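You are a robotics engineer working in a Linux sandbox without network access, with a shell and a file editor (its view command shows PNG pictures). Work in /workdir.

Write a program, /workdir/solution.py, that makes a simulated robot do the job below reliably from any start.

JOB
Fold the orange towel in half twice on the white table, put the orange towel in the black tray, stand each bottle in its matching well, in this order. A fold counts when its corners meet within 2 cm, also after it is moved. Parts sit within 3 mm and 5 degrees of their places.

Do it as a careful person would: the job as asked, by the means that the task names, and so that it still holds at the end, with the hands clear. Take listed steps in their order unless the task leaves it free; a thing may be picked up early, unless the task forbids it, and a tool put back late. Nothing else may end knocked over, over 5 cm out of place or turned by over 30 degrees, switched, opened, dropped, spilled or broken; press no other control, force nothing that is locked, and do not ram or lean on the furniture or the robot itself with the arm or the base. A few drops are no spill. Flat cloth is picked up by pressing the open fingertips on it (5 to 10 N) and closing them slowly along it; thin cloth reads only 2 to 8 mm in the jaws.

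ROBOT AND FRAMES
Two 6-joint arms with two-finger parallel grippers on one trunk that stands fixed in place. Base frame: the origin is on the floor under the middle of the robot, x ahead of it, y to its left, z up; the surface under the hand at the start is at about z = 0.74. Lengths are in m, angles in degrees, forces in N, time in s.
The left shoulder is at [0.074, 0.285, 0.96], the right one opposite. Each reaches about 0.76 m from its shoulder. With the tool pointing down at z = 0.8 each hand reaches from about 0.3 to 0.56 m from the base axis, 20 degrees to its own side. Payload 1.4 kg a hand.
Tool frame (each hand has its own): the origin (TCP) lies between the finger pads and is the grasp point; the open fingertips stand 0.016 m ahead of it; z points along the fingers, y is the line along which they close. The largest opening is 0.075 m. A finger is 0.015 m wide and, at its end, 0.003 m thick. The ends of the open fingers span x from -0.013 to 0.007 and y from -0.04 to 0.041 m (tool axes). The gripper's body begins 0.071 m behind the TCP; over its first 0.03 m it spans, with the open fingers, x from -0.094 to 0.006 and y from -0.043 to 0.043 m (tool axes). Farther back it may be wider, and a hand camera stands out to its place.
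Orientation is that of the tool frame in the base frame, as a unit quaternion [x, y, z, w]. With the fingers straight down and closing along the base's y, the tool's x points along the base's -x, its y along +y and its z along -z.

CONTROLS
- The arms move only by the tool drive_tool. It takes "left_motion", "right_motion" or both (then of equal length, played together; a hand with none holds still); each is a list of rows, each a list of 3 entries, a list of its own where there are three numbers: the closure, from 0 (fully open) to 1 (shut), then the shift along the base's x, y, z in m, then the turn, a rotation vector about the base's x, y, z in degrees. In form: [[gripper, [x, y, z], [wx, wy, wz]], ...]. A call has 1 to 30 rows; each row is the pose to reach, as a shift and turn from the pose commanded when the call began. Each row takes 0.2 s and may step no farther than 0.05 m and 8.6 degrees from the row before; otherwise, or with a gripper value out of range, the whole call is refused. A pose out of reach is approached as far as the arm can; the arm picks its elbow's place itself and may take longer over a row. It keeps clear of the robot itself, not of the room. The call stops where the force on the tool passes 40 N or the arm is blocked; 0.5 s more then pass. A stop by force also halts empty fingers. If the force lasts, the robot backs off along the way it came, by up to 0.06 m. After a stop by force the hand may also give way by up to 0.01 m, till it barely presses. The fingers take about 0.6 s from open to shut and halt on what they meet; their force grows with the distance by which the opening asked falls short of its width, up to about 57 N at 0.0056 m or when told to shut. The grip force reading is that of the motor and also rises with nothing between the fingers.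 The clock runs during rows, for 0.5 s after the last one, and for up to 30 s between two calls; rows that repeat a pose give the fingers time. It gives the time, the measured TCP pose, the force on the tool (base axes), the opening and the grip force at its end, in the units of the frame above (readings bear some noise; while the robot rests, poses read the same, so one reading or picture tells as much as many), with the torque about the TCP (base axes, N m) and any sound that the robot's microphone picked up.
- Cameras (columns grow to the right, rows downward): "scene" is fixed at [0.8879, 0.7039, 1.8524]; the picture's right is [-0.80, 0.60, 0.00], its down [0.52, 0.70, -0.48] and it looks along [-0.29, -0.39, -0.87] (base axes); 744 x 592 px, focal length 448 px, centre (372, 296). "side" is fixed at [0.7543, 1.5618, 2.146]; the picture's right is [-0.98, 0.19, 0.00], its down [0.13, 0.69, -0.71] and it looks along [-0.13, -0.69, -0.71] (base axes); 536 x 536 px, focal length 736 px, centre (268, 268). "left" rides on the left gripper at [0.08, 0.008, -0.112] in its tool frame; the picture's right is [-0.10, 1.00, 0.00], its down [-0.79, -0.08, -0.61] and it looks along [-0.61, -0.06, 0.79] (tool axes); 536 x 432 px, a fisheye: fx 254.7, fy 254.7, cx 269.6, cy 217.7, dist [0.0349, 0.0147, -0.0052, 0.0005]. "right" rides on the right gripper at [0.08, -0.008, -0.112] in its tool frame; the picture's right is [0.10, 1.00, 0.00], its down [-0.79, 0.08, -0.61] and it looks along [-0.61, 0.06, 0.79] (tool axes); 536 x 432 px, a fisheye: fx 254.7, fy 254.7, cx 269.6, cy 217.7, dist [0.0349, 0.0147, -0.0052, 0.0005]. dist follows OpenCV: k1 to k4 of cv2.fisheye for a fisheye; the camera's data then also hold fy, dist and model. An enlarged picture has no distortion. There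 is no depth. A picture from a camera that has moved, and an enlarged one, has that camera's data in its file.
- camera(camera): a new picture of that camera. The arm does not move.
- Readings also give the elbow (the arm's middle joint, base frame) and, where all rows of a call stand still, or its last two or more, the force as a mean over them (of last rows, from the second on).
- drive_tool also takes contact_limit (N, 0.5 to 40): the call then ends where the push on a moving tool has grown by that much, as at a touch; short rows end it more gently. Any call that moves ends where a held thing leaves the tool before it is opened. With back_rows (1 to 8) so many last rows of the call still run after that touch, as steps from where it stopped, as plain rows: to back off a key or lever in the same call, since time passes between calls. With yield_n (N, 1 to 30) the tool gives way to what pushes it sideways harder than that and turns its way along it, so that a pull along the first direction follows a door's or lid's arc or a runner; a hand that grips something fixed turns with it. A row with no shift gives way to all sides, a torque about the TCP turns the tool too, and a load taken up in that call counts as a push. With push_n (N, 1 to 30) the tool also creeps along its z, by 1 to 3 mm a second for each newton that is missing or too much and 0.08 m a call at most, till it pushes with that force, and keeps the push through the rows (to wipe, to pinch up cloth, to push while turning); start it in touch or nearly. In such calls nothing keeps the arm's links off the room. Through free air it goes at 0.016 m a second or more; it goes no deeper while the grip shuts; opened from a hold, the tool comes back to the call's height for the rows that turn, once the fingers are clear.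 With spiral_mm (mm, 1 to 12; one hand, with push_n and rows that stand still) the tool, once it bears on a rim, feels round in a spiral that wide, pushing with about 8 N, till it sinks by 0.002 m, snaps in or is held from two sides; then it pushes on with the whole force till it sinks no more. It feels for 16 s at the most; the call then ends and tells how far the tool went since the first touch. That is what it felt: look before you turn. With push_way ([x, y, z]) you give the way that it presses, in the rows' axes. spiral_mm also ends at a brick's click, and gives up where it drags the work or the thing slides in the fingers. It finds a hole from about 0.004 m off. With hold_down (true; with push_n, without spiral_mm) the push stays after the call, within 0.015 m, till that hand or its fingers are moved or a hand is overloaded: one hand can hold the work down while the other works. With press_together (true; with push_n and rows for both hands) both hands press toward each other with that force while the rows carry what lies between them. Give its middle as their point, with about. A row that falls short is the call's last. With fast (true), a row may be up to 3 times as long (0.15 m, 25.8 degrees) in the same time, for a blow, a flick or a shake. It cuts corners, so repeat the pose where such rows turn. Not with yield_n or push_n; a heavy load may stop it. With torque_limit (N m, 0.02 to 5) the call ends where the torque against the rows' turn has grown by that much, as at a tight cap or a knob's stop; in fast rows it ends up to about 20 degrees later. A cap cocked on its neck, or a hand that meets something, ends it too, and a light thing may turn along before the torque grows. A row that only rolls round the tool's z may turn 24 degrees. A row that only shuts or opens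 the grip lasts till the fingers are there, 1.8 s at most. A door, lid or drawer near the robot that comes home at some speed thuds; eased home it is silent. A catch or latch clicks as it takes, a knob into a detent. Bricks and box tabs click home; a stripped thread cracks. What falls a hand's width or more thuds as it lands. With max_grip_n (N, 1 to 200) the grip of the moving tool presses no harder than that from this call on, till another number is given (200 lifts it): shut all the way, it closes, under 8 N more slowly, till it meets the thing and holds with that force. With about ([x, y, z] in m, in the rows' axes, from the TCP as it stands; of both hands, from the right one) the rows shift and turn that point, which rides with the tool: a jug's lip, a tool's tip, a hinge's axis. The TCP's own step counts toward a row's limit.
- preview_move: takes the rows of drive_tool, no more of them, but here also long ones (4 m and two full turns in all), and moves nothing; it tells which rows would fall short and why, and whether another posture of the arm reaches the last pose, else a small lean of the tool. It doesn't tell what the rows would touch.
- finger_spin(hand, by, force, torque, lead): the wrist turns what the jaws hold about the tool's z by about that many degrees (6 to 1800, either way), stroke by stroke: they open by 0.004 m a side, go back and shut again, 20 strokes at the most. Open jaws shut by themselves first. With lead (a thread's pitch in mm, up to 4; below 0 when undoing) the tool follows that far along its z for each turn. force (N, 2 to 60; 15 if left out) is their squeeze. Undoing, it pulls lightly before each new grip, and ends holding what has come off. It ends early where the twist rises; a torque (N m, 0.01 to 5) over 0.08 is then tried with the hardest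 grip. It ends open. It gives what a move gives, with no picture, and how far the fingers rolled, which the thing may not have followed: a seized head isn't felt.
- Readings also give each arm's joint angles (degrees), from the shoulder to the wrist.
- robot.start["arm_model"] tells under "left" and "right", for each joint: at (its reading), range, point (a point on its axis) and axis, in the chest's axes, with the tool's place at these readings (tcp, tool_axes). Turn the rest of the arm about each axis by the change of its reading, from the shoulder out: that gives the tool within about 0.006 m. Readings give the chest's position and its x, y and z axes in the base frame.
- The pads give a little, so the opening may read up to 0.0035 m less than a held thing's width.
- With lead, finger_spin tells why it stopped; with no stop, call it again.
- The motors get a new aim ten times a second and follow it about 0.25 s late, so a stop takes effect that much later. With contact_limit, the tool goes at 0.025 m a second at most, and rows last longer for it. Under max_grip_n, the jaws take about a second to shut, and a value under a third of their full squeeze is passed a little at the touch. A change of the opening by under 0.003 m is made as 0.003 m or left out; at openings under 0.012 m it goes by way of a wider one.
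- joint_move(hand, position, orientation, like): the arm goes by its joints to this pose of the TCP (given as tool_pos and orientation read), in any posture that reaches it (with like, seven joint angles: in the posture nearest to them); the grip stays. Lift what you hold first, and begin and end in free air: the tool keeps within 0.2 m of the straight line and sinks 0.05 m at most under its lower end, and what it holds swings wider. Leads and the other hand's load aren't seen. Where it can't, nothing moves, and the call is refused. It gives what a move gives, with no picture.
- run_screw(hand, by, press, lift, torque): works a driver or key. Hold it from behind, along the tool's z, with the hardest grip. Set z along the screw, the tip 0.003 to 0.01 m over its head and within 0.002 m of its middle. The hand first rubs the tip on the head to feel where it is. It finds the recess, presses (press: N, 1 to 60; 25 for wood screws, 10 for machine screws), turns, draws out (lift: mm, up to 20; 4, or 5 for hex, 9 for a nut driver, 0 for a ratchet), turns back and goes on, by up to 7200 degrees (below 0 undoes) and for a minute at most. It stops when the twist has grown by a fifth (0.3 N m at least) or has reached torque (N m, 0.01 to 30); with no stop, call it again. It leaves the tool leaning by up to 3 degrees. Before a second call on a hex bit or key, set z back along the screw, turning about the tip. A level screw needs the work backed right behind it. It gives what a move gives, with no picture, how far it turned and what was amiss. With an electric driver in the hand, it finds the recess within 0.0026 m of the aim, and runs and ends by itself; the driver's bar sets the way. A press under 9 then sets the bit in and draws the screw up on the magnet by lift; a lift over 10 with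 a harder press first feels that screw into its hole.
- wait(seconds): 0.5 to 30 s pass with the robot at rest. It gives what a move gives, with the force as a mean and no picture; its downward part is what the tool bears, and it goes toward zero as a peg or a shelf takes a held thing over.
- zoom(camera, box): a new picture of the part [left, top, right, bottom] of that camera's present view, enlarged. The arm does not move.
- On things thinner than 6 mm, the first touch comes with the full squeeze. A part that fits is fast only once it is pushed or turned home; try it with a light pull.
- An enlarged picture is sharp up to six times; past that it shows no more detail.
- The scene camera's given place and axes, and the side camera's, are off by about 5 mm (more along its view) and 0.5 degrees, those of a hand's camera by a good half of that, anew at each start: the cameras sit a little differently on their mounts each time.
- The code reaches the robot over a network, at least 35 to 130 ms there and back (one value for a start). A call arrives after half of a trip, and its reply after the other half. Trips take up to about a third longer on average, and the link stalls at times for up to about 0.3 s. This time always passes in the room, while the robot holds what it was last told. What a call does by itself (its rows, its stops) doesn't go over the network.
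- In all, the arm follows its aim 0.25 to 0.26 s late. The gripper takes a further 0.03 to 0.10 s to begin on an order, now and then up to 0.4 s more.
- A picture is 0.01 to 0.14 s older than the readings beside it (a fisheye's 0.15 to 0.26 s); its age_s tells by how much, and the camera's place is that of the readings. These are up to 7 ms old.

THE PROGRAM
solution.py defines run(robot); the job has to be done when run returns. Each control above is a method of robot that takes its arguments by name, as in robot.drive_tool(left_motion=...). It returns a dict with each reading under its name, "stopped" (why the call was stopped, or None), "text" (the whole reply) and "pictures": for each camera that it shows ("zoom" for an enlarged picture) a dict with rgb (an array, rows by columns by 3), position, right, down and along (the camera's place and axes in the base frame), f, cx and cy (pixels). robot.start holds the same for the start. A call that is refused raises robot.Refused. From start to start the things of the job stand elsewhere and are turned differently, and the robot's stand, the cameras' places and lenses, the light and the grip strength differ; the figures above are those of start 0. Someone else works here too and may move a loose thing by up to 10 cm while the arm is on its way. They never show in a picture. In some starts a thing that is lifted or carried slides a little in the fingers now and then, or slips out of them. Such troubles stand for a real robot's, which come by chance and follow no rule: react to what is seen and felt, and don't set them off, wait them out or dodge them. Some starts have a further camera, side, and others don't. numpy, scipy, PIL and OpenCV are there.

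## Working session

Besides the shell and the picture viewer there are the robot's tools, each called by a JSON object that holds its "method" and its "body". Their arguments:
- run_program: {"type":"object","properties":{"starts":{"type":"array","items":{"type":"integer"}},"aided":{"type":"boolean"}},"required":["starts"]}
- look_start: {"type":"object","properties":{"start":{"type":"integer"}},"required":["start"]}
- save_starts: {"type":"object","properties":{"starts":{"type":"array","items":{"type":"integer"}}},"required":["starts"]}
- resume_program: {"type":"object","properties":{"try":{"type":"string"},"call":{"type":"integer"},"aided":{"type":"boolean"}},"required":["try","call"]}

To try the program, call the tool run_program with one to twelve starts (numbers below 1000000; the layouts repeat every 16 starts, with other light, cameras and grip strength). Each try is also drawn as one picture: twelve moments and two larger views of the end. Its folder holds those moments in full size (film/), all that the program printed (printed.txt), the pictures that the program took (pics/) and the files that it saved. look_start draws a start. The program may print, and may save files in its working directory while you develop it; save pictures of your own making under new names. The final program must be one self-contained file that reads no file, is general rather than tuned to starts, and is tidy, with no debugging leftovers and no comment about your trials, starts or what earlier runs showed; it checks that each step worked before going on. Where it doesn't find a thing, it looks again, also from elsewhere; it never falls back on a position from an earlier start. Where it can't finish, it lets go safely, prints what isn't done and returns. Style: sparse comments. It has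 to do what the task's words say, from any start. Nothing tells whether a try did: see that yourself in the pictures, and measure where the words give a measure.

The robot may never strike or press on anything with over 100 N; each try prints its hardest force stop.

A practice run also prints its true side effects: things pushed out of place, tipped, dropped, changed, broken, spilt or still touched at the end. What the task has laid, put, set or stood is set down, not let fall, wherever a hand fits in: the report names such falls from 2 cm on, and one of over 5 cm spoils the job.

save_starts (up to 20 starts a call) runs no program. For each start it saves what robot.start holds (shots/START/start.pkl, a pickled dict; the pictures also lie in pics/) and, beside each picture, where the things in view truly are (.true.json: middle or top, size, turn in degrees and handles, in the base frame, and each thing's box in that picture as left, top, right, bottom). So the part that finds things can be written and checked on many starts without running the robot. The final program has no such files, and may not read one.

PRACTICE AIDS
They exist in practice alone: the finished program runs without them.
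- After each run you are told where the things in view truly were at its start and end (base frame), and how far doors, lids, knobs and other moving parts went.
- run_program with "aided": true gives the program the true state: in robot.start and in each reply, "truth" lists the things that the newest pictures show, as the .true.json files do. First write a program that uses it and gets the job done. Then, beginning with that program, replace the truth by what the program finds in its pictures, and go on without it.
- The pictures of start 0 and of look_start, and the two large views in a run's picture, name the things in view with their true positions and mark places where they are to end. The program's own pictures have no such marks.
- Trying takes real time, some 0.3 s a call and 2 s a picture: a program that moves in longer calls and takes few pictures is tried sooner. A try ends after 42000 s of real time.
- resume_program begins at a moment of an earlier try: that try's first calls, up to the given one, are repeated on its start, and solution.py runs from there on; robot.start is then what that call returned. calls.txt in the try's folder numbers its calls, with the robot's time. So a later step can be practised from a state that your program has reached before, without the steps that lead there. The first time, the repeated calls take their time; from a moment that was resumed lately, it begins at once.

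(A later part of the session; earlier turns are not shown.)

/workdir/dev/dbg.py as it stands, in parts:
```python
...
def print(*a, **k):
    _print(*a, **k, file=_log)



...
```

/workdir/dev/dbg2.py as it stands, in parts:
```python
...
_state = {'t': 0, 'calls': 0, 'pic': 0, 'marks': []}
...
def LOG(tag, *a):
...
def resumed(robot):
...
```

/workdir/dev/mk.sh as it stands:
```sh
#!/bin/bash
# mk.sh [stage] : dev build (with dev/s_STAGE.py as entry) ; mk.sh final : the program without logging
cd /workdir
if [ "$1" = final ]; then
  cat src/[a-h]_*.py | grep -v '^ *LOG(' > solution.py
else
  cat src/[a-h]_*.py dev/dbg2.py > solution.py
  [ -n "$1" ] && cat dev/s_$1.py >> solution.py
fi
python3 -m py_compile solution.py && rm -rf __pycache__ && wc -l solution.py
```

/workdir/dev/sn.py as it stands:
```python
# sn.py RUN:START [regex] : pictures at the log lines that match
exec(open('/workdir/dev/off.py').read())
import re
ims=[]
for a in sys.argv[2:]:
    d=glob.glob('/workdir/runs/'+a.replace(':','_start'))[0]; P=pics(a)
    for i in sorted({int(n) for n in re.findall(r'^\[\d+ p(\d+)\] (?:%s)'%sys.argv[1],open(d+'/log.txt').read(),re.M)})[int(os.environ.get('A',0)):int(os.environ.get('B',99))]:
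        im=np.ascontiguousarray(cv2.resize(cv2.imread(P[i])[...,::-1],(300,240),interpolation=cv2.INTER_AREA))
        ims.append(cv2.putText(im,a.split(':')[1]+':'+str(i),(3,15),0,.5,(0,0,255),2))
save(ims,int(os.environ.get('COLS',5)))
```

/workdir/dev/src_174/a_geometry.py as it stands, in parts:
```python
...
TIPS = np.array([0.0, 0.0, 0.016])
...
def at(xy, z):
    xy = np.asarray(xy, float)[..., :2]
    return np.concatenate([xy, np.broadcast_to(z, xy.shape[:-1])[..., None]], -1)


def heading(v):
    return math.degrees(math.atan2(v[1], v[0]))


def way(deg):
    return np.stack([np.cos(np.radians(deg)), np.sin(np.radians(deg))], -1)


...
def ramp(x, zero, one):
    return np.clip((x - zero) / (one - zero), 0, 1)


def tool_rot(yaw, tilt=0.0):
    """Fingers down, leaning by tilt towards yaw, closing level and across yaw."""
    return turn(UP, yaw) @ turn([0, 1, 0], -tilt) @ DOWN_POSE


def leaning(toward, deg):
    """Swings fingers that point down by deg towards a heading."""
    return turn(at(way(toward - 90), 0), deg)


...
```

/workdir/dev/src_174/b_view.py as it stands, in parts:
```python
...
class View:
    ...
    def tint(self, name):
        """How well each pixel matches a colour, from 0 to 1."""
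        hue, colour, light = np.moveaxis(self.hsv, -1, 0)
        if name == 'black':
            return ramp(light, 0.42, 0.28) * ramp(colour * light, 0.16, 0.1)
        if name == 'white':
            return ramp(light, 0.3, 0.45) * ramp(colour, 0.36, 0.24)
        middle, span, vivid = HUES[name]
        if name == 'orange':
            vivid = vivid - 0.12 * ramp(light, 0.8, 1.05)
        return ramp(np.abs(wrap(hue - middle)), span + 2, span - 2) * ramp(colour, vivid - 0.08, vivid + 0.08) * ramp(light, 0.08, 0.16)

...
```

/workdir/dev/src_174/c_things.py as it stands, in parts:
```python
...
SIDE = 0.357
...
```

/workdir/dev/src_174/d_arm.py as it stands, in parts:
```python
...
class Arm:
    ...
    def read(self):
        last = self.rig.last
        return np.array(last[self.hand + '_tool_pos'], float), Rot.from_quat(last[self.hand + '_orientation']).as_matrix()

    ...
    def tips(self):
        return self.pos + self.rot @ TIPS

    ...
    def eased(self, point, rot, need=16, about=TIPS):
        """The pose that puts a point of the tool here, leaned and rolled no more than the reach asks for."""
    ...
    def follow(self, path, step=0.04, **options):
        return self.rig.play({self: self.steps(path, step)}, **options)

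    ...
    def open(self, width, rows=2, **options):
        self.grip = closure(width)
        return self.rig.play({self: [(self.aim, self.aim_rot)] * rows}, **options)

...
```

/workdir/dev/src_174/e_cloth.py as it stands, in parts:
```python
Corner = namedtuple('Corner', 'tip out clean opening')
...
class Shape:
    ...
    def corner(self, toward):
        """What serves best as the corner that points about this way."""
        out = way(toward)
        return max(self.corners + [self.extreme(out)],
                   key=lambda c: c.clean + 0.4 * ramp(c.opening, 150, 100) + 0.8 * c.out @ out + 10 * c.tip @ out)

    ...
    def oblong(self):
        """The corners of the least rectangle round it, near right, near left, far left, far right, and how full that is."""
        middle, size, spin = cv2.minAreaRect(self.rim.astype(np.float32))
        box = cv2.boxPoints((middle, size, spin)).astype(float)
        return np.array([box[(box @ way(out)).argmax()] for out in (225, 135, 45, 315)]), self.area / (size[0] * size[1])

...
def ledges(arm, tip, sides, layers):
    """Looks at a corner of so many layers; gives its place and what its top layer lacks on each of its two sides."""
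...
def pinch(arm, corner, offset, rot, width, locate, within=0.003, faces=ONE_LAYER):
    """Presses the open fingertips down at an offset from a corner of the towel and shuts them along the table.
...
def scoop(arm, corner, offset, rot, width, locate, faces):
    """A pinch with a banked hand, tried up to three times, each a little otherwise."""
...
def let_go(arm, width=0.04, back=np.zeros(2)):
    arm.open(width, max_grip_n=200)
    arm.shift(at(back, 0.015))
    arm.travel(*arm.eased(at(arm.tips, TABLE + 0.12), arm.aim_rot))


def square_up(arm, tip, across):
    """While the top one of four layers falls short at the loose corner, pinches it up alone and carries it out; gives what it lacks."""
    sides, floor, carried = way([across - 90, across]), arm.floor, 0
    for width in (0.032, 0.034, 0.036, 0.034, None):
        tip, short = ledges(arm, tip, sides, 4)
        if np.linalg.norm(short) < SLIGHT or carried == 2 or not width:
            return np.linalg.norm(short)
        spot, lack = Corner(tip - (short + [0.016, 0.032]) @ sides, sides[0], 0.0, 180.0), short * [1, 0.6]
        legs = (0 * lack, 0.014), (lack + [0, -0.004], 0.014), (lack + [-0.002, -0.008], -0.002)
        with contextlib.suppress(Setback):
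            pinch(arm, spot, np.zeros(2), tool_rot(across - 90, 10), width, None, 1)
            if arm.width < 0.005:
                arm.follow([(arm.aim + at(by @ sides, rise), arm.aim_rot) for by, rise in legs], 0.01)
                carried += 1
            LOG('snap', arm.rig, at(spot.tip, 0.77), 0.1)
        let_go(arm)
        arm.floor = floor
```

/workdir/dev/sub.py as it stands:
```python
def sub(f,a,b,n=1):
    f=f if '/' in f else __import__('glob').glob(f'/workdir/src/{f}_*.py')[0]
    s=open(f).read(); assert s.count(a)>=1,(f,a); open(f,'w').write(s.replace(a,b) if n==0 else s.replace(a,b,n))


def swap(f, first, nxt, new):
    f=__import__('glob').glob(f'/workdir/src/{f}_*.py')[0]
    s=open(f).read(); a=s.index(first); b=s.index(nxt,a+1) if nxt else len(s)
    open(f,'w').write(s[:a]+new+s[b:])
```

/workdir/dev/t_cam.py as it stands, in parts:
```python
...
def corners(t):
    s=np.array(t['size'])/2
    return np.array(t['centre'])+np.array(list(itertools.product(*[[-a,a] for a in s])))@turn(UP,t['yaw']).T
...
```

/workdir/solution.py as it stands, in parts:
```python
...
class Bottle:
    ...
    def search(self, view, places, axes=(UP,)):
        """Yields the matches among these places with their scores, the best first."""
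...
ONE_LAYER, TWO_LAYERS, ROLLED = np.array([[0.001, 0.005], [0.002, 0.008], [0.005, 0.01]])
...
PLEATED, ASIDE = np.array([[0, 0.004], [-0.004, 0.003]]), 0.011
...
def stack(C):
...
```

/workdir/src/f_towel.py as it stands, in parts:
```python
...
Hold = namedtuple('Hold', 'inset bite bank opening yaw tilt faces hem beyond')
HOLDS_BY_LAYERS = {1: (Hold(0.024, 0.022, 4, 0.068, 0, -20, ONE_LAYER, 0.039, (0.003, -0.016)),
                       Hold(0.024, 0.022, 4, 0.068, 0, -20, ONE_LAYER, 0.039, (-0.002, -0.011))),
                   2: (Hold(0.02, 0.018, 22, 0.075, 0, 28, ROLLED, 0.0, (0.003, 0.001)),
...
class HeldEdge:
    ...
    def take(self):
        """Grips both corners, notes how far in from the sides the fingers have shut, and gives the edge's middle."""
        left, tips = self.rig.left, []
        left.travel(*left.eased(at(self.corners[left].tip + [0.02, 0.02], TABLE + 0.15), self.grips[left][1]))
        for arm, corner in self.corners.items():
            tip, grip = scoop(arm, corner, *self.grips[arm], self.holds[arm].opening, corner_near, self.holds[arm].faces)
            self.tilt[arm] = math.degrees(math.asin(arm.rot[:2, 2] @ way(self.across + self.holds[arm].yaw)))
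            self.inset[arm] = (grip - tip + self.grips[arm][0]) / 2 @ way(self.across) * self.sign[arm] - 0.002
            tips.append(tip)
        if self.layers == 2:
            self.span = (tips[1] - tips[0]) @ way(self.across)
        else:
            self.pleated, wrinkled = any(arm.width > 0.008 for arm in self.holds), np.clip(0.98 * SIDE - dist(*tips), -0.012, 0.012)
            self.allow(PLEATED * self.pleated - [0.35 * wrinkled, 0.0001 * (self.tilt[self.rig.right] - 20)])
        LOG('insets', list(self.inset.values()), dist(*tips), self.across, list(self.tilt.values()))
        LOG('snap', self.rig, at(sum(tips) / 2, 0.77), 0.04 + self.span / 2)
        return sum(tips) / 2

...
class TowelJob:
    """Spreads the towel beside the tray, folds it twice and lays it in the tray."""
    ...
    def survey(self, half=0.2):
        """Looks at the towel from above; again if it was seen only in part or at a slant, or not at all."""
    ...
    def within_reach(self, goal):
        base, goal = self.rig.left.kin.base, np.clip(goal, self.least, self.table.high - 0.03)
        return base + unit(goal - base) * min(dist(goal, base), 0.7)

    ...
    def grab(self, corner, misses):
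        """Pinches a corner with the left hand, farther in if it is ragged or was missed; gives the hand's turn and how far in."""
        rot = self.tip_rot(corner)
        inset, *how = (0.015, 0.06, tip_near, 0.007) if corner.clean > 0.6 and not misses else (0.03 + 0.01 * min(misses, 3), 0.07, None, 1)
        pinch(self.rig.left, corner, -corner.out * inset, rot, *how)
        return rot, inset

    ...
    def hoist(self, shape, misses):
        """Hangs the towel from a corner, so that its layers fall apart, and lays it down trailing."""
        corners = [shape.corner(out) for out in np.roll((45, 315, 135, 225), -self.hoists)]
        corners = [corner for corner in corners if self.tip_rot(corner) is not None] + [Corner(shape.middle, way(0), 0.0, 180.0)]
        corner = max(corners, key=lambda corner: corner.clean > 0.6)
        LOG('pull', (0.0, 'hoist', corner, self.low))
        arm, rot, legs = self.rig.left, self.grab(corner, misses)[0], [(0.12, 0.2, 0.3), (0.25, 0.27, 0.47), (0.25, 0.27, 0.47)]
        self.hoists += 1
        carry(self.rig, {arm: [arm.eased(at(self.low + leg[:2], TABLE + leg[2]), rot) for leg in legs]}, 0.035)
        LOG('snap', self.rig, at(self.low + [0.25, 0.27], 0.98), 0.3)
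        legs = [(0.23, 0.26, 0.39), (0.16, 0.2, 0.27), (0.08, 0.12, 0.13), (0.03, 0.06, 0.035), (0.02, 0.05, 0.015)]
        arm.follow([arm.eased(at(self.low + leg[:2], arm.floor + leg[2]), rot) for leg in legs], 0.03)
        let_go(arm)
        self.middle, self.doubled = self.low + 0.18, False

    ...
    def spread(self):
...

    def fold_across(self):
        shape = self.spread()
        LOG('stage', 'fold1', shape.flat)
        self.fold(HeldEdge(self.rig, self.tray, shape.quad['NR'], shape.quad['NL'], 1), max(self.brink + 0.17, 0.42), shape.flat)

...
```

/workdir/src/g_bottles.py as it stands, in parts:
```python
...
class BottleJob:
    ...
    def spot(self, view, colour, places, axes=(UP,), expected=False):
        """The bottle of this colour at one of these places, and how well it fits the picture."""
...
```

```bash
cd /workdir; cp -r src dev/src_182; python3 - <<'E'
exec(open('dev/sub.py').read())
sub('b','vivid = vivid - 0.12 * ramp(light, 0.8, 1.05)','vivid = vivid - 0.12 * ramp(light, 0.8, 1.05) + 0.22 * ramp(light, 0.36, 0.2)')
sub('f','0.039, (0.003, -0.016))','0.039, (0.003, -0.0135))')
sub('f','0.039, (-0.002, -0.011))','0.039, (-0.0035, -0.009))')
sub('f','''        left, tips = self.rig.left, []
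''','''        (right, left), tips = self.corners, []
''')
sub('f','''        for arm, corner in self.corners.items():
            tip, grip = scoop(''','''        for arm, corner in self.corners.items():
            if arm is left and self.layers == 2:
                right.follow([right.eased(right.aim + right.aim_rot @ TIPS, leaning(self.across, 9) @ right.aim_rot)])
            tip, grip = scoop(''')
sub('e','''def square_up(arm, tip, across):''','''def peel(arm, tip, across, width):
    """Pinches up the top layer, whose left corner is here; tells whether the fingers hold it alone."""
    sides, floor = way([across - 90, across]), arm.floor
    with contextlib.suppress(Setback):
        pinch(arm, Corner(tip - [0.016, 0.032] @ sides, sides[0], 0.0, 180.0), np.zeros(2), tool_rot(across - 90, 10), width, None, 1)
    arm.floor = floor
    return 0.001 < arm.width < 0.005


def square_up(arm, tip, across):''')
sub('e','''    sides, floor, carried = way([across - 90, across]), arm.floor, 0
''','''    sides, carried = way([across - 90, across]), 0
''')
sub('e','''        spot, lack = Corner(tip - (short + [0.016, 0.032]) @ sides, sides[0], 0.0, 180.0), short * [1, 0.6]
        legs = (0 * lack, 0.014), (lack + [0, -0.004], 0.014), (lack + [-0.002, -0.008], -0.002)
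        with contextlib.suppress(Setback):
            pinch(arm, spot, np.zeros(2), tool_rot(across - 90, 10), width, None, 1)
            if arm.width < 0.005:
                arm.follow([(arm.aim + at(by @ sides, rise), arm.aim_rot) for by, rise in legs], 0.01)
                carried += 1
            LOG('snap', arm.rig, at(spot.tip, 0.77), 0.1)
        let_go(arm)
        arm.floor = floor
''','''        if peel(arm, tip - short @ sides, across, width):
            lack, carried = short * [1, 0.6], carried + 1
            legs = (0 * lack, 0.014), (lack + [0, -0.004], 0.014), (lack + [-0.002, -0.008], -0.002)
            arm.follow([(arm.aim + at(by @ sides, rise), arm.aim_rot) for by, rise in legs], 0.01)
            LOG('snap', arm.rig, at(tip, 0.77), 0.1)
        let_go(arm)
''')
sub('f','''    def fold_across(self):
''','''    def unfold(self):
        """Draws the top layer of the strip off again by its left corner; tells whether it could be taken alone."""
        arm, box = self.rig.left, self.survey().oblong()[0]
        tip, across = box[2], heading(box[1] - box[0])
        sides = way([across - 90, across])
        for width in (0.032, 0.028, 0.036, 0.03):
            tip, short = ledges(arm, tip, sides, 2)
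            held = peel(arm, tip - short @ sides, across, width)
            LOG('snap', self.rig, at(tip, 0.77), 0.1)
            if held:
                goal = self.within_reach(tip + [0.3, -0.03] @ sides)
                arm.follow([arm.eased(at(arm.tips[:2] + share * (goal - arm.tips[:2]), arm.floor + z), arm.aim_rot)
                            for share, z in ((0.05, 0.06), (0.4, 0.07), (0.7, 0.05), (1, 0.03), (1, 0.012))], 0.03)
            let_go(arm)
            if held:
                self.middle = self.middle + 0.1 * sides[0]
                return True
        return False

    def fold_across(self):
''')
E
cat > dev/s_q.py <<'E'


def stage(robot):
    rig, tray = resumed(robot)
    job = TowelJob(rig, tray)
    job.middle = np.array([max(job.brink + 0.17, 0.42) - SIDE / 4, job.low[1] + SIDE / 2])
    _state['most'] = 160
    if job.unfold():
        job.spread()
E
bash dev/mk.sh q; grep "stage fold_along" runs/182_start376/log.txt runs/179_start333/log.txt runs/179_start344/log.txt runs/177_start329/log.txt runs/182_start366/log.txt runs/179_start334/log.txt
```

```text
2295 solution.py
runs/182_start376/log.txt:[210 p47] stage fold_along
runs/179_start333/log.txt:[159 p38] stage fold_along
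runs/179_start344/log.txt:[265 p56] stage fold_along
runs/177_start329/log.txt:[279 p57] stage fold_along
runs/182_start366/log.txt:[178 p41] stage fold_along
runs/179_start334/log.txt:[191 p44] stage fold_along
```

{"method": "resume_program", "body": {"try": "182_start376", "call": 210, "aided": true}}

```text
start 376: the program ran to its end; ended at 556 s after 161 calls; force stops 0; side effects: none; picture: runs/183_start376/film.png
truly, at the start (base frame, m): orange towel middle [0.514, 0.331, 0.757], its own corners [[0.42, 0.381, 0.743], [0.425, 0.267, 0.743], [0.696, 0.282, 0.746], [0.507, 0.446, 0.744]], 37% lying open; white table top [0.6, 0.165, 0.74], turned -90.0 degrees; black tray top [0.42, -0.058, 0.744], turned -90.0 degrees; glaze bottle middle [0.317, -0.303, 0.795], turned -42.0 degrees; polish bottle middle [0.559, -0.305, 0.795], turned 73.0 degrees; sealant bottle middle [0.497, -0.231, 0.79], turned 166.0 degrees; compound bottle middle [0.666, -0.306, 0.79], turned -68.0 degrees; wax bottle middle [0.35, -0.231, 0.785], turned 157.0 degrees; black tray middle [0.42, -0.025, 0.755], turned -90.0 degrees; timing belt middle [0.48, -0.685, 0.751], turned 0.0 degrees; brown kit box lid flap middle [0.435, -0.791, 0.741], turned to 0.0 degrees (shut 90.0, open 0.0)
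truly, at the end (base frame, m): orange towel middle [0.431, 0.525, 0.747], its own corners [[0.517, 0.338, 0.747], [0.523, 0.363, 0.743], [0.453, 0.709, 0.749], [0.531, 0.691, 0.743]], 53% lying open; white table top [0.6, 0.165, 0.74], turned -90.0 degrees; black tray top [0.42, -0.058, 0.744], turned -90.0 degrees; glaze bottle middle [0.317, -0.303, 0.795], turned -42.0 degrees; polish bottle middle [0.559, -0.305, 0.795], turned 73.0 degrees; sealant bottle middle [0.497, -0.231, 0.79], turned 166.0 degrees; compound bottle middle [0.666, -0.306, 0.79], turned -68.0 degrees; wax bottle middle [0.35, -0.231, 0.785], turned 157.0 degrees; black tray middle [0.42, -0.025, 0.755], turned -90.0 degrees; timing belt middle [0.48, -0.685, 0.751], turned 0.0 degrees
truly, parts that move: brown kit box lid flap turns from 90 (shut) to 0 (open) degrees: 0 at the start, 0 to 0 on the way, 0 at the end
```

```bash
cd /workdir; grep -E "held left|gap|pull|setback|shape" runs/183_start376/log.txt | cut -c1-120 | head -30; python3 dev/sn.py 'snap|shape' 183:376
```

```text
[6 p2] shape 0.5094 0.0000 (((449 163) (456 179) (457 527) (475 502)) 0.5200)
[9 p3] gap [ 0. 18.] ((456 179 743) (-7 -16 4) (457 527 750) (18 -25 7))
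[18 p4] held left 0.0000
[25 p6] gap [ 0.  18.5] ((456 179 743) (-7 -17 4) (474 504 747) (-16 23 3))
[33 p7] held left 0.0000
[40 p9] gap [ 0. 15.] ((459 184 743) (-8 -17 4) (479 512 750) (-16 18 0))
[48 p10] held left 0.0042
[59 p13] shape 0.5446 0.0000 (((575 221) (590 236) (734 562) (789 492)) 0.5500)
[59 p13] pull 0.0000 NR [0.4343 0.3172] 1.0000 [0.31   0.2134]
[75 p16] held left 0.0058
[85 p18] shape 0.5289 0.0000 (((443 137) (458 153) (596 481) (654 414)) 0.5400)
[85 p18] pull 0.0000 NL [0.483  0.5323] 0.8506 [0.33   0.6884]
[96 p20] held left 0.0029
[103 p21] shape 0.5232 0.0000 (((471 295) (477 316) (454 672) (541 638)) 0.5400)
[103 p21] pull 0.0000 NR [0.3029 0.3194] 1.0000 [0.31   0.2134]
[113 p23] held left 0.0074
[120 p24] shape 0.5169 0.0000 (((480 213) (484 236) (402 582) (492 565)) 0.5400)
[120 p24] pull 0.0000 FR [0.4726 0.2185] 0.4452 [0.697  0.1984]
[128 p25] held left 0.0077
[138 p27] shape 0.5244 0.0000 (((713 193) (702 214) (468 469) (553 491)) 0.5300)
[138 p27] pull 0.0000 NL [0.3634 0.3959] 1.0000 [0.33   0.6884]
[149 p29] held left 0.0064
[159 p31] shape 0.5237 0.0000 (((517 338) (523 363) (453 709) (531 691)) 0.5300)
[159 p31] pull 0.0000 NR [0.3483 0.3559] 1.0000 [0.31   0.2134]
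```

View /tmp/m.png

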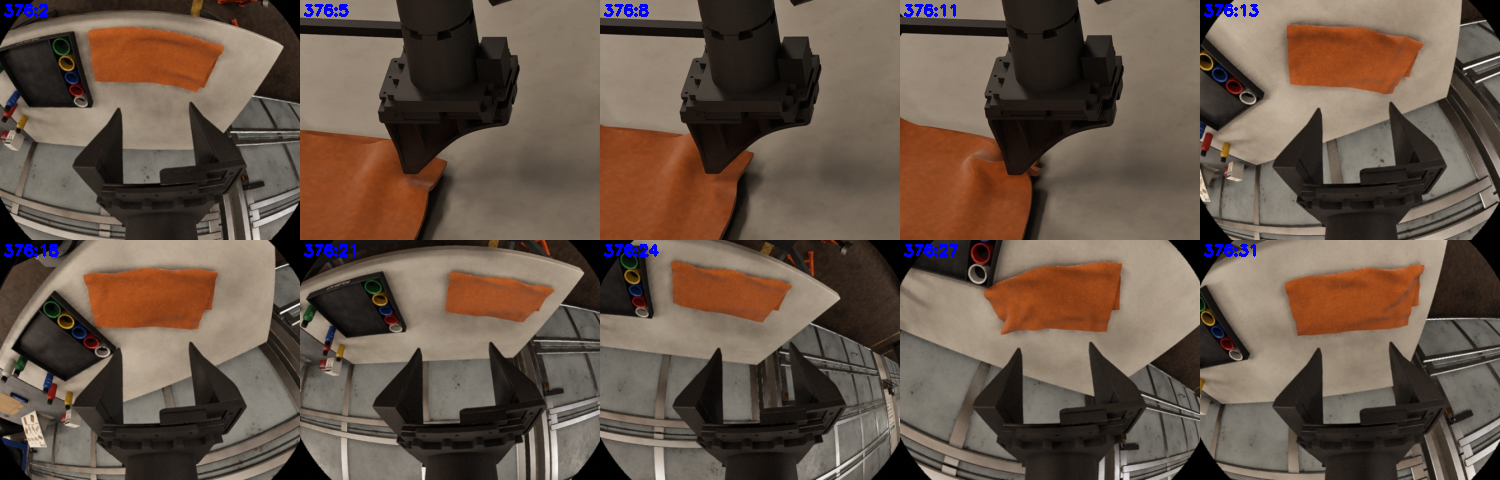

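```bash
cd /workdir; python3 - <<'E'
exec(open('dev/sub.py').read())
sub('f','''        """Hangs the towel from a corner, so that its layers fall apart, and lays it down trailing."""
        corners = [shape''','''        corners = [shape''')
sub('f','''        arm, rot, legs = self.rig.left, self.grab(corner, misses)[0], [(0.12, 0.2, 0.3), (0.25, 0.27, 0.47), (0.25, 0.27, 0.47)]
        self.hoists += 1
''','''        self.hang(self.grab(corner, misses)[0])

    def hang(self, rot):
        """Hangs the towel from the corner in the left hand, so that its layers fall apart, and lays it down trailing."""
        arm, legs = self.rig.left, [(0.12, 0.2, 0.3), (0.25, 0.27, 0.47), (0.25, 0.27, 0.47)]
        self.hoists += 1
''')
s=open('src/f_towel.py').read()
i,j=s.index('    def unfold(self):'),s.index('    def fold_across(self):')
s=s[:i]+'''    def unfold(self):
        """Opens the strip again by the left corner of its top layer; tells whether this could be taken alone."""
        arm, box = self.rig.left, self.survey().oblong()[0]
        tip, across = box[2], heading(box[1] - box[0])
        sides = way([across - 90, across])
        for width in (0.037, 0.039, 0.035, 0.041):
            tip, short = ledges(arm, tip, sides, 2)
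            if peel(arm, tip - short @ sides, across, width):
                LOG('snap', self.rig, at(tip, 0.77), 0.1)
                self.hang(arm.aim_rot)
                return True
            let_go(arm)
        return False

'''+s[j:]
open('src/f_towel.py','w').write(s)
E
sed -i "s/= 160/= 260/" dev/s_q.py; bash dev/mk.sh q
```

```text
2293 solution.py
```

{"method": "resume_program", "body": {"try": "182_start376", "call": 210, "aided": true}}

```text
start 376: the program ran to its end; ended at 730 s after 261 calls; force stops 0; side effects: none; picture: runs/184_start376/film.png
truly, at the start (base frame, m): orange towel middle [0.514, 0.331, 0.757], its own corners [[0.42, 0.381, 0.743], [0.425, 0.267, 0.743], [0.696, 0.282, 0.746], [0.507, 0.446, 0.744]], 37% lying open; white table top [0.6, 0.165, 0.74], turned -90.0 degrees; black tray top [0.42, -0.058, 0.744], turned -90.0 degrees; glaze bottle middle [0.317, -0.303, 0.795], turned -42.0 degrees; polish bottle middle [0.559, -0.305, 0.795], turned 73.0 degrees; sealant bottle middle [0.497, -0.231, 0.79], turned 166.0 degrees; compound bottle middle [0.666, -0.306, 0.79], turned -68.0 degrees; wax bottle middle [0.35, -0.231, 0.785], turned 157.0 degrees; black tray middle [0.42, -0.025, 0.755], turned -90.0 degrees; timing belt middle [0.48, -0.685, 0.751], turned 0.0 degrees; brown kit box lid flap middle [0.435, -0.791, 0.741], turned to 0.0 degrees (shut 90.0, open 0.0)
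truly, at the end (base frame, m): orange towel middle [0.449, 0.416, 0.751], its own corners [[0.354, 0.498, 0.743], [0.649, 0.554, 0.755], [0.46, 0.424, 0.743], [0.326, 0.195, 0.746]], 47% lying open; white table top [0.6, 0.165, 0.74], turned -90.0 degrees; black tray top [0.42, -0.058, 0.744], turned -90.0 degrees; glaze bottle middle [0.317, -0.303, 0.795], turned -42.0 degrees; polish bottle middle [0.559, -0.305, 0.795], turned 73.0 degrees; sealant bottle middle [0.497, -0.231, 0.79], turned 166.0 degrees; compound bottle middle [0.666, -0.306, 0.79], turned -68.0 degrees; wax bottle middle [0.35, -0.231, 0.785], turned 157.0 degrees; black tray middle [0.42, -0.025, 0.755], turned -90.0 degrees; timing belt middle [0.48, -0.685, 0.751], turned 0.0 degrees
truly, parts that move: brown kit box lid flap turns from 90 (shut) to 0 (open) degrees: 0 at the start, 0 to 0 on the way, 0 at the end
```

```bash
cd /workdir; grep -E "held left|gap|pull|setback|shape|end" runs/184_start376/log.txt | cut -c1-100 | head -30; python3 dev/sn.py 'snap|shape' 184:376
```

```text
[6 p2] shape 0.5111 0.0000 (((449 163) (456 179) (457 527) (475 502)) 0.5200)
[9 p3] gap [ 0.  17.5] ((456 179 743) (-7 -16 4) (457 527 750) (18 -25 7))
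[17 p4] held left 0.0032
[30 p8] shape 0.4704 0.0000 (((446 493) (591 426) (460 522) (292 222)) 0.4600)
[30 p8] pull 0.0000 L [0.4581 0.5203] 0.0000 [0.59   0.6984]
[39 p9] held left 0.0061
[49 p11] shape 0.4377 0.0000 (((587 668) (665 520) (617 698) (308 538)) 0.4500)
[49 p11] pull 0.0000 NR [0.3044 0.5434] 0.2023 [0.31   0.2134]
[58 p12] held left 0.0054
[68 p14] shape 0.4974 0.0000 (((398 519) (580 499) (363 545) (327 199)) 0.4800)
[68 p14] pull 0.0000 NL [0.3621 0.5434] 1.0000 [0.33   0.6884]
[78 p16] held left 0.0026
[88 p18] shape 0.4916 0.0000 (((382 635) (556 567) (350 678) (240 341)) 0.4800)
[88 p18] pull 0.0000 FR [0.6078 0.49  ] 0.0000 [0.697  0.1984]
[97 p19] held left 0.0090
[107 p21] shape 0.4858 0.0000 (((631 424) (686 279) (637 489) (311 351)) 0.5000)
[107 p21] pull 0.0000 FL [0.6337 0.4843] 0.9994 [0.6549 0.669 ]
[118 p23] held left 0.0026
[128 p25] shape 0.4798 0.0000 (((655 587) (740 445) (651 653) (355 458)) 0.4900)
[128 p25] pull 0.0000 NR [0.3528 0.4609] 0.0000 [0.31   0.2134]
[138 p26] held left 0.0051
[148 p28] shape 0.5558 0.0000 (((489 492) (725 435) (438 533) (314 209)) 0.5500)
[148 p28] pull 0.0000 NL [0.4395 0.5338] 1.0000 [0.33   0.6884]
[159 p30] held left 0.0026
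[169 p32] shape 0.5642 0.0000 (((394 635) (676 565) (345 680) (247 341)) 0.5700)
[169 p32] pull 0.0000 FR [0.6668 0.5237] 0.1126 [0.697  0.1984]
[178 p33] held left 0.0029
[185 p34] shape 0.5380 0.0000 (((598 479) (695 193) (613 537) (269 441)) 0.5800)
[185 p34] pull 0.0000 FL [0.6098 0.5357] 0.8914 [0.6549 0.669 ]
[201 p37] held left 0.0026
```

View /tmp/m.png

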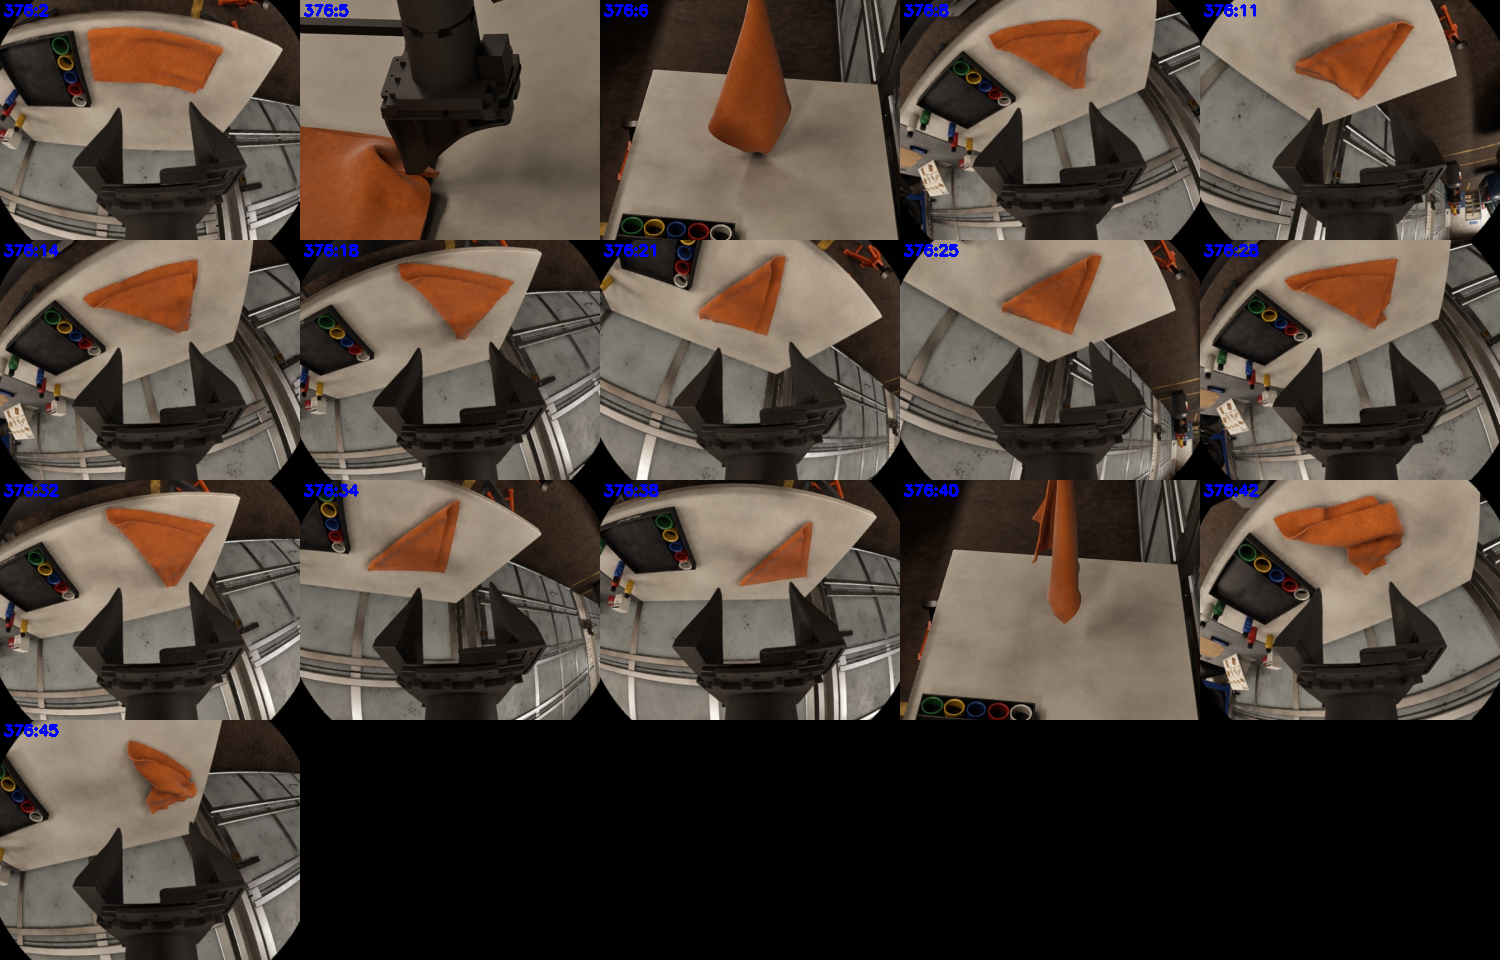

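```bash
cd /workdir; python3 - <<'E'
exec(open('dev/sub.py').read())
s=open('src/f_towel.py').read()
i,j=s.index('    def unfold(self):'),s.index('    def fold_across(self):')
open('src/f_towel.py','w').write(s[:i]+s[j:])
sub('f','''        corners = [shape.corner(out)''','''        """Hangs the towel from a corner, so that its layers fall apart, and lays it down trailing."""
        corners = [shape.corner(out)''')
sub('f','''        self.hang(self.grab(corner, misses)[0])

    def hang(self, rot):
        """Hangs the towel from the corner in the left hand, so that its layers fall apart, and lays it down trailing."""
        arm, legs = self.rig.left, [''','''        arm, rot, legs = self.rig.left, self.grab(corner, misses)[0], [''')
E
cp dev/src_182/e_cloth.py src/e_cloth.py; diff -r src dev/src_182 | grep -c '^[<>]'; ls runs/173_start260; ls -d dev/src_*; grep -h "TWO_LAYERS, 0.05\|ONE_LAYER, 0.039" dev/src_17*/f_towel.py
```

```text
10
calls.txt
film
film.png
log.txt
marks.pkl
peer_109.pkl
peer_73.pkl
peer_74.pkl
peer_93.pkl
pics
printed.txt
solution.py
dev/src_064
dev/src_076
dev/src_078
dev/src_083
dev/src_092
dev/src_107
dev/src_114
dev/src_124
dev/src_144
dev/src_145
dev/src_146
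dev/src_147
dev/src_151
dev/src_159
dev/src_172
dev/src_173
dev/src_174
dev/src_182
HOLDS_BY_LAYERS = {1: (Hold(0.024, 0.022, 4, 0.068, 0, -20, ONE_LAYER, 0.039, (0.0025, -0.013)),
                       Hold(0.024, 0.022, 4, 0.068, 0, -20, ONE_LAYER, 0.039, (-0.004, -0.008))),
                       Hold(0.03, 0.027, 12, 0.072, -180, 28, TWO_LAYERS, 0.05, (0.0225, 0.006)))}
HOLDS_BY_LAYERS = {1: (Hold(0.024, 0.022, 4, 0.068, 0, -20, ONE_LAYER, 0.039, (0.003, -0.011)),
                       Hold(0.024, 0.022, 4, 0.068, 0, -20, ONE_LAYER, 0.039, (-0.003, -0.01))),
                       Hold(0.03, 0.027, 12, 0.072, -180, 28, TWO_LAYERS, 0.05, (0.0225, 0.006)))}
HOLDS_BY_LAYERS = {1: (Hold(0.024, 0.022, 4, 0.068, 0, -20, ONE_LAYER, 0.039, (0.003, -0.016)),
                       Hold(0.024, 0.022, 4, 0.068, 0, -20, ONE_LAYER, 0.039, (-0.002, -0.011))),
                       Hold(0.03, 0.027, 12, 0.072, -180, 28, TWO_LAYERS, 0.05, (0.0225, 0.006)))}
```

```bash
cd /workdir; cat > dev/f21.py <<'E'
# fold-2 landing: regress with the applied shift taken out, then pick the policy
import sys,glob,re,ast,itertools,numpy as np
np.set_printoptions(precision=2,suppress=True,linewidth=200)
num=lambda s:[float(x) for x in re.findall(r'-?\d+\.?\d*',s)]
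D=[];DR=[]
for d in sorted(glob.glob('/workdir/runs/1[5-9]?_start*')):
    try: L=open(d+'/log.txt').read(); S=open(d+'/solution.py').read()
    except OSError: continue
    if 'stage settle' in L and int(d[14:17])>=172:
        A,P=L.split('stage stow')[-1].split('stage settle')[:2]
        R=[np.array(ast.literal_eval(x),float) for x in re.findall(r'raw (.*)',A)[-4:-3]+re.findall(r'raw (.*)',P)[:1]]
        if len(R)==2:
            o=np.argsort(R[0][:,2]); X=[M[o][1:,:2]-M[o][0,:2] for M in R]; dd=X[1]-X[0]; DR.append((int(d[14:17]),np.stack([dd[:,1],-dd[:,0]],1)))
    if 'stage stow' not in L or 'stage fold1' not in L or 'stage take2' not in L: continue
    m=re.search(r'Hold\(0.03, 0.027, 12, 0.072, -180, 28, TWO_LAYERS, 0.05, \((.*?)\)',S)
    if not m: continue
    A=L.split('stage stow')[0]; F1=A.split('stage fold1')[-1].split('stage fold_along')[0]; F2=A.split('stage take2')[-1]
    g=[num(x) for x in re.findall(r'\] gap (.*)',F1)][-2:]; g2=[num(x) for x in re.findall(r'\] gap (.*)',F2)]
    if not g or len(g[-1])<14 or not g2 or len(g2[0])<15: continue
    l=g[1][1]; sh=1000*np.array(num(m[1])); ff=re.search(r'edge.allow\(np.clip\(self.aside - ASIDE, (.*?)\) \* np.array\((.*?)\)',S)
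    if ff: sh=sh+np.clip(l-11,*1000*np.array(num(ff[1])))*np.array(num(ff[2]))
    M=np.array(g2[0][6:]).reshape(3,3)[:,:2]; ra=np.array([-g[1][6],g[1][5]])
    if np.abs(M[0]-ra).max()>7: continue
    ob=num(re.findall(r'oblong (.*)',A.split('stage take2')[0])[-1]); ins=num(re.findall(r'insets (.*)',F2)[-1]); e=num(re.findall(r'\] edge (.*)',F2)[-1]); tp=num(re.findall(r'tips (.*)',F2)[-1])
    D.append(dict(n=d[14:],M=M,sh=sh,l=l,gR=g[0][0],gL=g[1][0],w=1000*ob[0],ln=1000*ob[1],span=1000*ins[2],inset=1000*ins[1],edge=1000*e[0],hd=e[1],R=ra[0],L=-g[1][12],La=g[1][11],Ra=g[1][5]))
print(len(D),len(DR))
F={k:np.array([x[k] for x in D]) for k in D[0] if k!='n'}
M=F['M'].copy(); M[:,1:]-=F['sh'][:,None]
T={'a_al':M[:,0,0],'a_lat':M[:,0,1],'b_al':M[:,1,0],'c_al':M[:,2,0],'b_lat':M[:,1,1],'c_lat':M[:,2,1],'mid_al':(M[:,1,0]+M[:,2,0]-M[:,0,0])/2,'mid_lat':(M[:,1,1]+M[:,2,1]-M[:,0,1])/2}
K='l gR gL w ln span inset edge hd R L La Ra'.split()
print(' '*20,' '.join(f'{k:>5}' for k in K)); print(' '*20,' '.join(f'{F[k].mean():5.1f}' for k in K)); print(' '*20,' '.join(f'{F[k].std():5.1f}' for k in K))
for t,v in T.items(): print(f'{t:8}{v.mean():6.1f}{v.std():6.1f}',' '.join(f'{np.corrcoef(v,F[k])[0,1]:5.2f}' for k in K))
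dr=np.array([x for r,x in DR if r>=173]); print('drift',dr.mean(0).ravel(),dr.std(0).ravel())
def score(sh):
    X=M.copy(); X[:,1:]+=sh[:,None]; Y=X[:,None]+dr[None]; Y=np.concatenate([Y,0*Y[:,:,:1]],2)
    s=np.linalg.norm(Y[:,:,:,None]-Y[:,:,None],axis=-1).max((2,3)); return (1/(1+np.exp(-(s-20.3)/1.2))).mean()
print('as run',score(F['sh']))
from scipy.optimize import minimize
for ka,kl in (([],[]),(['l'],['l']),(['ln'],['l']),(['l','ln'],['l']),(['l'],['w']),(['l'],['span']),(['l'],['span','edge']),(['l'],['l','span']),(['hd'],['span','gR']),(['l'],['span','gR','gL'])):
    Z=[np.stack([np.ones(len(D))]+[F[k]-F[k].mean() for k in ks],1) for ks in (ka,kl)]
    f=lambda x:score(np.stack([Z[0]@x[:len(ka)+1],Z[1]@x[len(ka)+1:]],1))
    r=minimize(f,[22]+[0]*len(ka)+[7]+[0]*len(kl)); print(ka,kl,round(r.fun,3),r.x)
E
python3 dev/f21.py
```

```text
Traceback (most recent call last):
  File "/workdir/dev/f21.py", line 20, in <module>
    l=g[1][1]; sh=1000*np.array(num(m[1])); ff=re.search(r'edge.allow\(np.clip\(self.aside - ASIDE, (.*?)\) \* np.array\((.*?)\)',S)
      ~^^^
IndexError: list index out of range
```

```bash
cd /workdir; sed -i 's/if not g or len/if len(g)<2 or len/' dev/f21.py; python3 dev/f21.py
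```

```text
53 54
                         l    gR    gL     w    ln  span inset  edge    hd     R     L    La    Ra
                      11.2   1.9   1.2 181.9 369.8 163.8  29.3 167.5  94.2   8.0  13.9   3.5  -0.6
                       3.8   2.3   2.7   2.9   5.1   8.3   1.3   7.8   3.1   4.2   4.4   6.2   4.2
a_al       8.1   4.4  0.83  0.16 -0.12  0.14  0.25 -0.51  0.24 -0.21 -0.16  0.92  0.81  0.39 -0.52
a_lat      1.1   4.2 -0.42 -0.42 -0.06 -0.09  0.15  0.19 -0.29 -0.25 -0.13 -0.45 -0.45 -0.12  0.95
b_al     -12.0   5.2  0.13  0.10  0.02 -0.03  0.21 -0.20 -0.05  0.13 -0.09  0.35  0.06  0.13 -0.34
c_al     -21.0   6.7  0.49  0.13 -0.12  0.07  0.12 -0.30  0.15  0.14 -0.09  0.53  0.46  0.31 -0.38
b_lat     -5.5   5.9 -0.35 -0.22 -0.33  0.37 -0.02  0.03 -0.18 -0.28  0.16 -0.27 -0.15  0.23  0.52
c_lat     -9.1   8.4 -0.57 -0.26  0.19 -0.37  0.14  0.67 -0.45 -0.04 -0.17 -0.41 -0.50 -0.60  0.49
mid_al   -20.5   4.9  0.03  0.07 -0.01 -0.03  0.08 -0.08 -0.03  0.26 -0.04  0.13 -0.02  0.11 -0.21
mid_lat   -7.9   5.3 -0.48 -0.16 -0.01 -0.05  0.04  0.47 -0.34 -0.09  0.01 -0.30 -0.29 -0.30  0.30
drift [-2.84 -2.14 -3.51 -3.23 -5.4  -1.95] [3.27 1.68 4.49 3.03 5.   4.35]
as run 0.2761821072486137
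[] [] 0.273 [23.25  9.93]
['l'] ['l'] 0.251 [23.23 -0.19  9.55  0.82]
['ln'] ['l'] 0.251 [23.1  -0.14  9.56  0.85]
['l', 'ln'] ['l'] 0.25 [23.16 -0.14 -0.11  9.57  0.82]
['l'] ['w'] 0.267 [23.2  -0.32 10.01  0.42]
['l'] ['span'] 0.248 [23.01 -0.26 10.04 -0.36]
['l'] ['span', 'edge'] 0.246 [22.96 -0.27  9.86 -0.43  0.17]
['l'] ['l', 'span'] 0.244 [23.   -0.17  9.75  0.47 -0.27]
['hd'] ['span', 'gR'] 0.248 [22.99  0.12  9.77 -0.35  0.39]
['l'] ['span', 'gR', 'gL'] 0.244 [23.13 -0.25  9.69 -0.42  0.4   0.43]
```

```bash
cd /workdir; cat > dev/f22.py <<'E'
# square_up: before and after
import sys,glob,re,ast,numpy as np
num=lambda s:[float(x) for x in re.findall(r'-?\d+\.?\d*',s)]
f=lambda v:' '.join(f'{float(x):3.0f}' for x in v)
rows=[]
for d in sorted(glob.glob('/workdir/runs/1[7-9]?_start*')):
    if int(d[14:17])<int(sys.argv[1]): continue
    try: L=open(d+'/log.txt').read()
    except OSError: continue
    if 'stage settle' not in L: continue
    g=[num(x) for x in re.findall(r'\] gap (.*)',L.split('stage settle')[-1])]
    g=[x for x in g if len(x)==15]
    if not g: continue
    def s(x):
        M=np.array(x[6:]).reshape(3,3); return f'[{f(x[:2])}] {x[2]:2.0f} ({f(np.stack([M[:,1],-M[:,0]],1).ravel())})'
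    rows.append((g[0][2],d[14:].replace('_start',':')+' '+' > '.join(map(s,g))))
print(len(rows),[int(r[0]) for r in sorted(rows)])
for k,r in sorted(rows):
    if k>=16 or '>' in r: print(r)
E
python3 dev/f22.py 172
```

```text
53 [7, 8, 10, 10, 11, 12, 12, 12, 12, 12, 12, 13, 13, 13, 13, 14, 14, 14, 14, 14, 14, 14, 15, 15, 15, 16, 16, 16, 16, 17, 17, 17, 17, 18, 18, 18, 18, 18, 19, 19, 19, 20, 20, 21, 22, 23, 25, 26, 27, 27, 28, 34, 36]
172:243 [ 12   4] 12 (  3  -1   5  -2  -7  -4) > [ 11   0] 18 (  4  -1   6  -1 -11   5)
172:248 [ 16   0] 16 (  5  -2   5   5 -11   1) > [  6   0]  8 (  5  -2   6   4  -1   1)
173:261 [ 12   0] 16 (  0  -2   5  -4 -10  -0)
179:332 [ 16   0] 16 (  0  -0   2  -6 -14  -3)
182:360 [ 16   0] 16 (  7   1   8  -0  -8   4)
173:260 [ 18   0] 17 (  1  -4   3  -3 -14  -4)
173:266 [ 14   8] 17 (  1  -2  -2 -14 -16  -6)
177:320 [ 16   0] 17 (  0  -7   4  -5 -12  -0)
177:330 [  8  12] 17 (  2  -8   7 -15  -1 -12)
172:251 [ 16   0] 18 (  1  -1  16  -4  -1   2) > [ 22   0] 28 (  1  -2  17  -4  -4  14) > [ 19   0] 35 (  2  -2  17  -4  -8  20) > [  2   0] 43 (  1  -3  18  -6 -12  25)
173:262 [ 18   0] 18 (  0  -0  -7   3 -18   4)
173:263 [ 10   1] 18 (  2  -5   6  -6  -5   8)
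173:264 [ 15   0] 18 (-15  -1  -1   7 -17   5)
177:329 [  5  14] 18 ( 13 -12   7  -3   6 -15)
173:271 [ 16   0] 19 ( -2  -7   4   2 -11  10)
177:324 [  9   0] 19 (  1  -0  19  -2   9 -15)
182:362 [ 14   0] 19 (  2   1   7  -5  -7   8)
173:268 [ 18   0] 20 ( -1   6   7   6 -12  11)
177:325 [ 14  12] 20 (  4   1   0  -7 -10 -13)
172:254 [ 17   0] 21 ( 18   4   0  -0   1  16) > [  8   0] 25 ( 19   4   1  -0  10  23)
172:255 [ 12   0] 22 (  1  -4  -8  16   4  -0)
182:364 [ 14   0] 23 (  0  15   8  -4  -7  14)
179:344 [ 16   0] 25 (  5 -11   4   2 -10   9)
179:334 [ 16   0] 26 (  6  22   7  -1  -9  19)
172:240 [ 16   0] 27 (  8  -5  11  -0  -5  19) > [  0   0] 49 (  9  -4  11  -0 -13  40)
182:380 [ 25   0] 27 (  0   1 -12   2 -26   8) > [ 14   0] 18 (  0  -0 -12   3 -16   8)
179:333 [ 18   0] 28 (  4  -5 -17  13 -17  11)
172:242 [ 23  25] 34 (  1   1 -20  28   5   8) > [  0   0] 61 (  1   1 -29  54   5  10)
182:376 [ 22   0] 36 (  5  18  14  -6 -14  17) > [ 16   0] 30 (  4  17  13  -7  -7  15)
```

```bash
cd /workdir; sed -e "s/L.split('stage settle')\[-1\]/L.split('stage stow')[0].split('stage take2')[-1]/; s/np.stack(\[M\[:,1\],-M\[:,0\]\],1)/M[:,:2]/; s/k>=16 or //" dev/f22.py > dev/f23.py; python3 dev/f23.py 170 | cut -c1-220; diff <(sed -n '/^def square_up/,$p' dev/src_172/e_cloth.py) <(sed -n '/^def square_up/,$p' src/e_cloth.py)
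```

```text
54 [6, 9, 9, 10, 10, 10, 12, 12, 12, 12, 12, 12, 13, 13, 13, 13, 13, 13, 13, 14, 14, 14, 14, 14, 15, 15, 15, 15, 15, 15, 16, 16, 16, 16, 16, 17, 17, 17, 17, 18, 18, 19, 20, 20, 20, 20, 20, 22, 25, 25, 27, 27, 28, 30]
172:243 [ 13   0] 14 (  7   1   8   1  -6   1) > [  0   0]  9 (  7   1   9   2   7   5)
172:255 [ 14   0] 14 (  4  -5   6  -2  -6   5) > [ 12   0] 27 (  5  -4   8   0  -7  20)
172:246 [ 14   0] 15 (  0   8   4   9 -11   9) > [  0   0] 13 (  0   8   4  10   2  13)
172:254 [ 16   0] 16 (  2   3   7   3  -8   8) > [ 20   0] 29 ( 29  -1   1   2   6  15) > [ 15   0] 23 (-23   2 -22   5 -16  17) > [ 14   0] 27 ( 26   7   1   2   9  16) > [ 14   0] 27 ( 24  12   1   2  11  22)
172:240 [ 13   8] 20 ( 16   0  20   2   9  -9) > [  9   0] 21 ( 16  -1  21   4   7  17)
172:242 [ 18  12] 20 (  8   3  14   8  -1  -5) > [ 12   0] 18 (  8   4  -2  18  13  11) > [ 10   0] 22 (  7   3  -3  22  12   9)
179:335 [ 20   0] 20 (  8   4  13   1  -6  -4) > [  0  10] 13 (  8   5  12   5  10  -7)
172:251 [ 18  10] 22 (  6  -3  18  -1   1 -15) > [ 20   0] 21 (  6   0  18   1   2 -12) > [  5   0] 17 (  6   1  17   2  11   2)
179:334 [ 22   0] 25 ( -2  23  10   3 -13   1) > [  2   0] 26 (  0  26  11   4  -3  19)
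173:264 [  0  22] 27 (-19  -3  -3   9   2 -18) > [  2  17] 20 (-19  -5  -4   7  -3  -9)
182:376 [ 14  18] 27 ( 17  -4   2  18   2  -6) > [  4   0] 30 ( 16  -3   2  19   7 -11)
177:324 [  0  20] 28 (  3   5  21   6  16 -20) > [  6  18] 23 ( 22   5   3   4  18 -14)
182:364 [ 28   0] 30 ( 10   2  -6  12 -20   3) > [ 12   0] 24 (-11  16   9   4   3  -3)
3c3
<     sides, floor = way([across - 90, across]), arm.floor
---
>     sides, floor, carried = way([across - 90, across]), arm.floor, 0
6c6
<         if np.linalg.norm(short) < SLIGHT or not width:
---
>         if np.linalg.norm(short) < SLIGHT or carried == 2 or not width:
8,9c8,9
<         spot = Corner(tip - (short + [0.016, 0.032]) @ sides, sides[0], 0.0, 180.0)
<         legs = (0 * short, 0.014), (short + [0.002, 0.005], 0.014), (short + [0, 0.001], -0.002)
---
>         spot, lack = Corner(tip - (short + [0.016, 0.032]) @ sides, sides[0], 0.0, 180.0), short * [1, 0.6]
>         legs = (0 * lack, 0.014), (lack + [0, -0.004], 0.014), (lack + [-0.002, -0.008], -0.002)
13a14
>                 carried += 1
```

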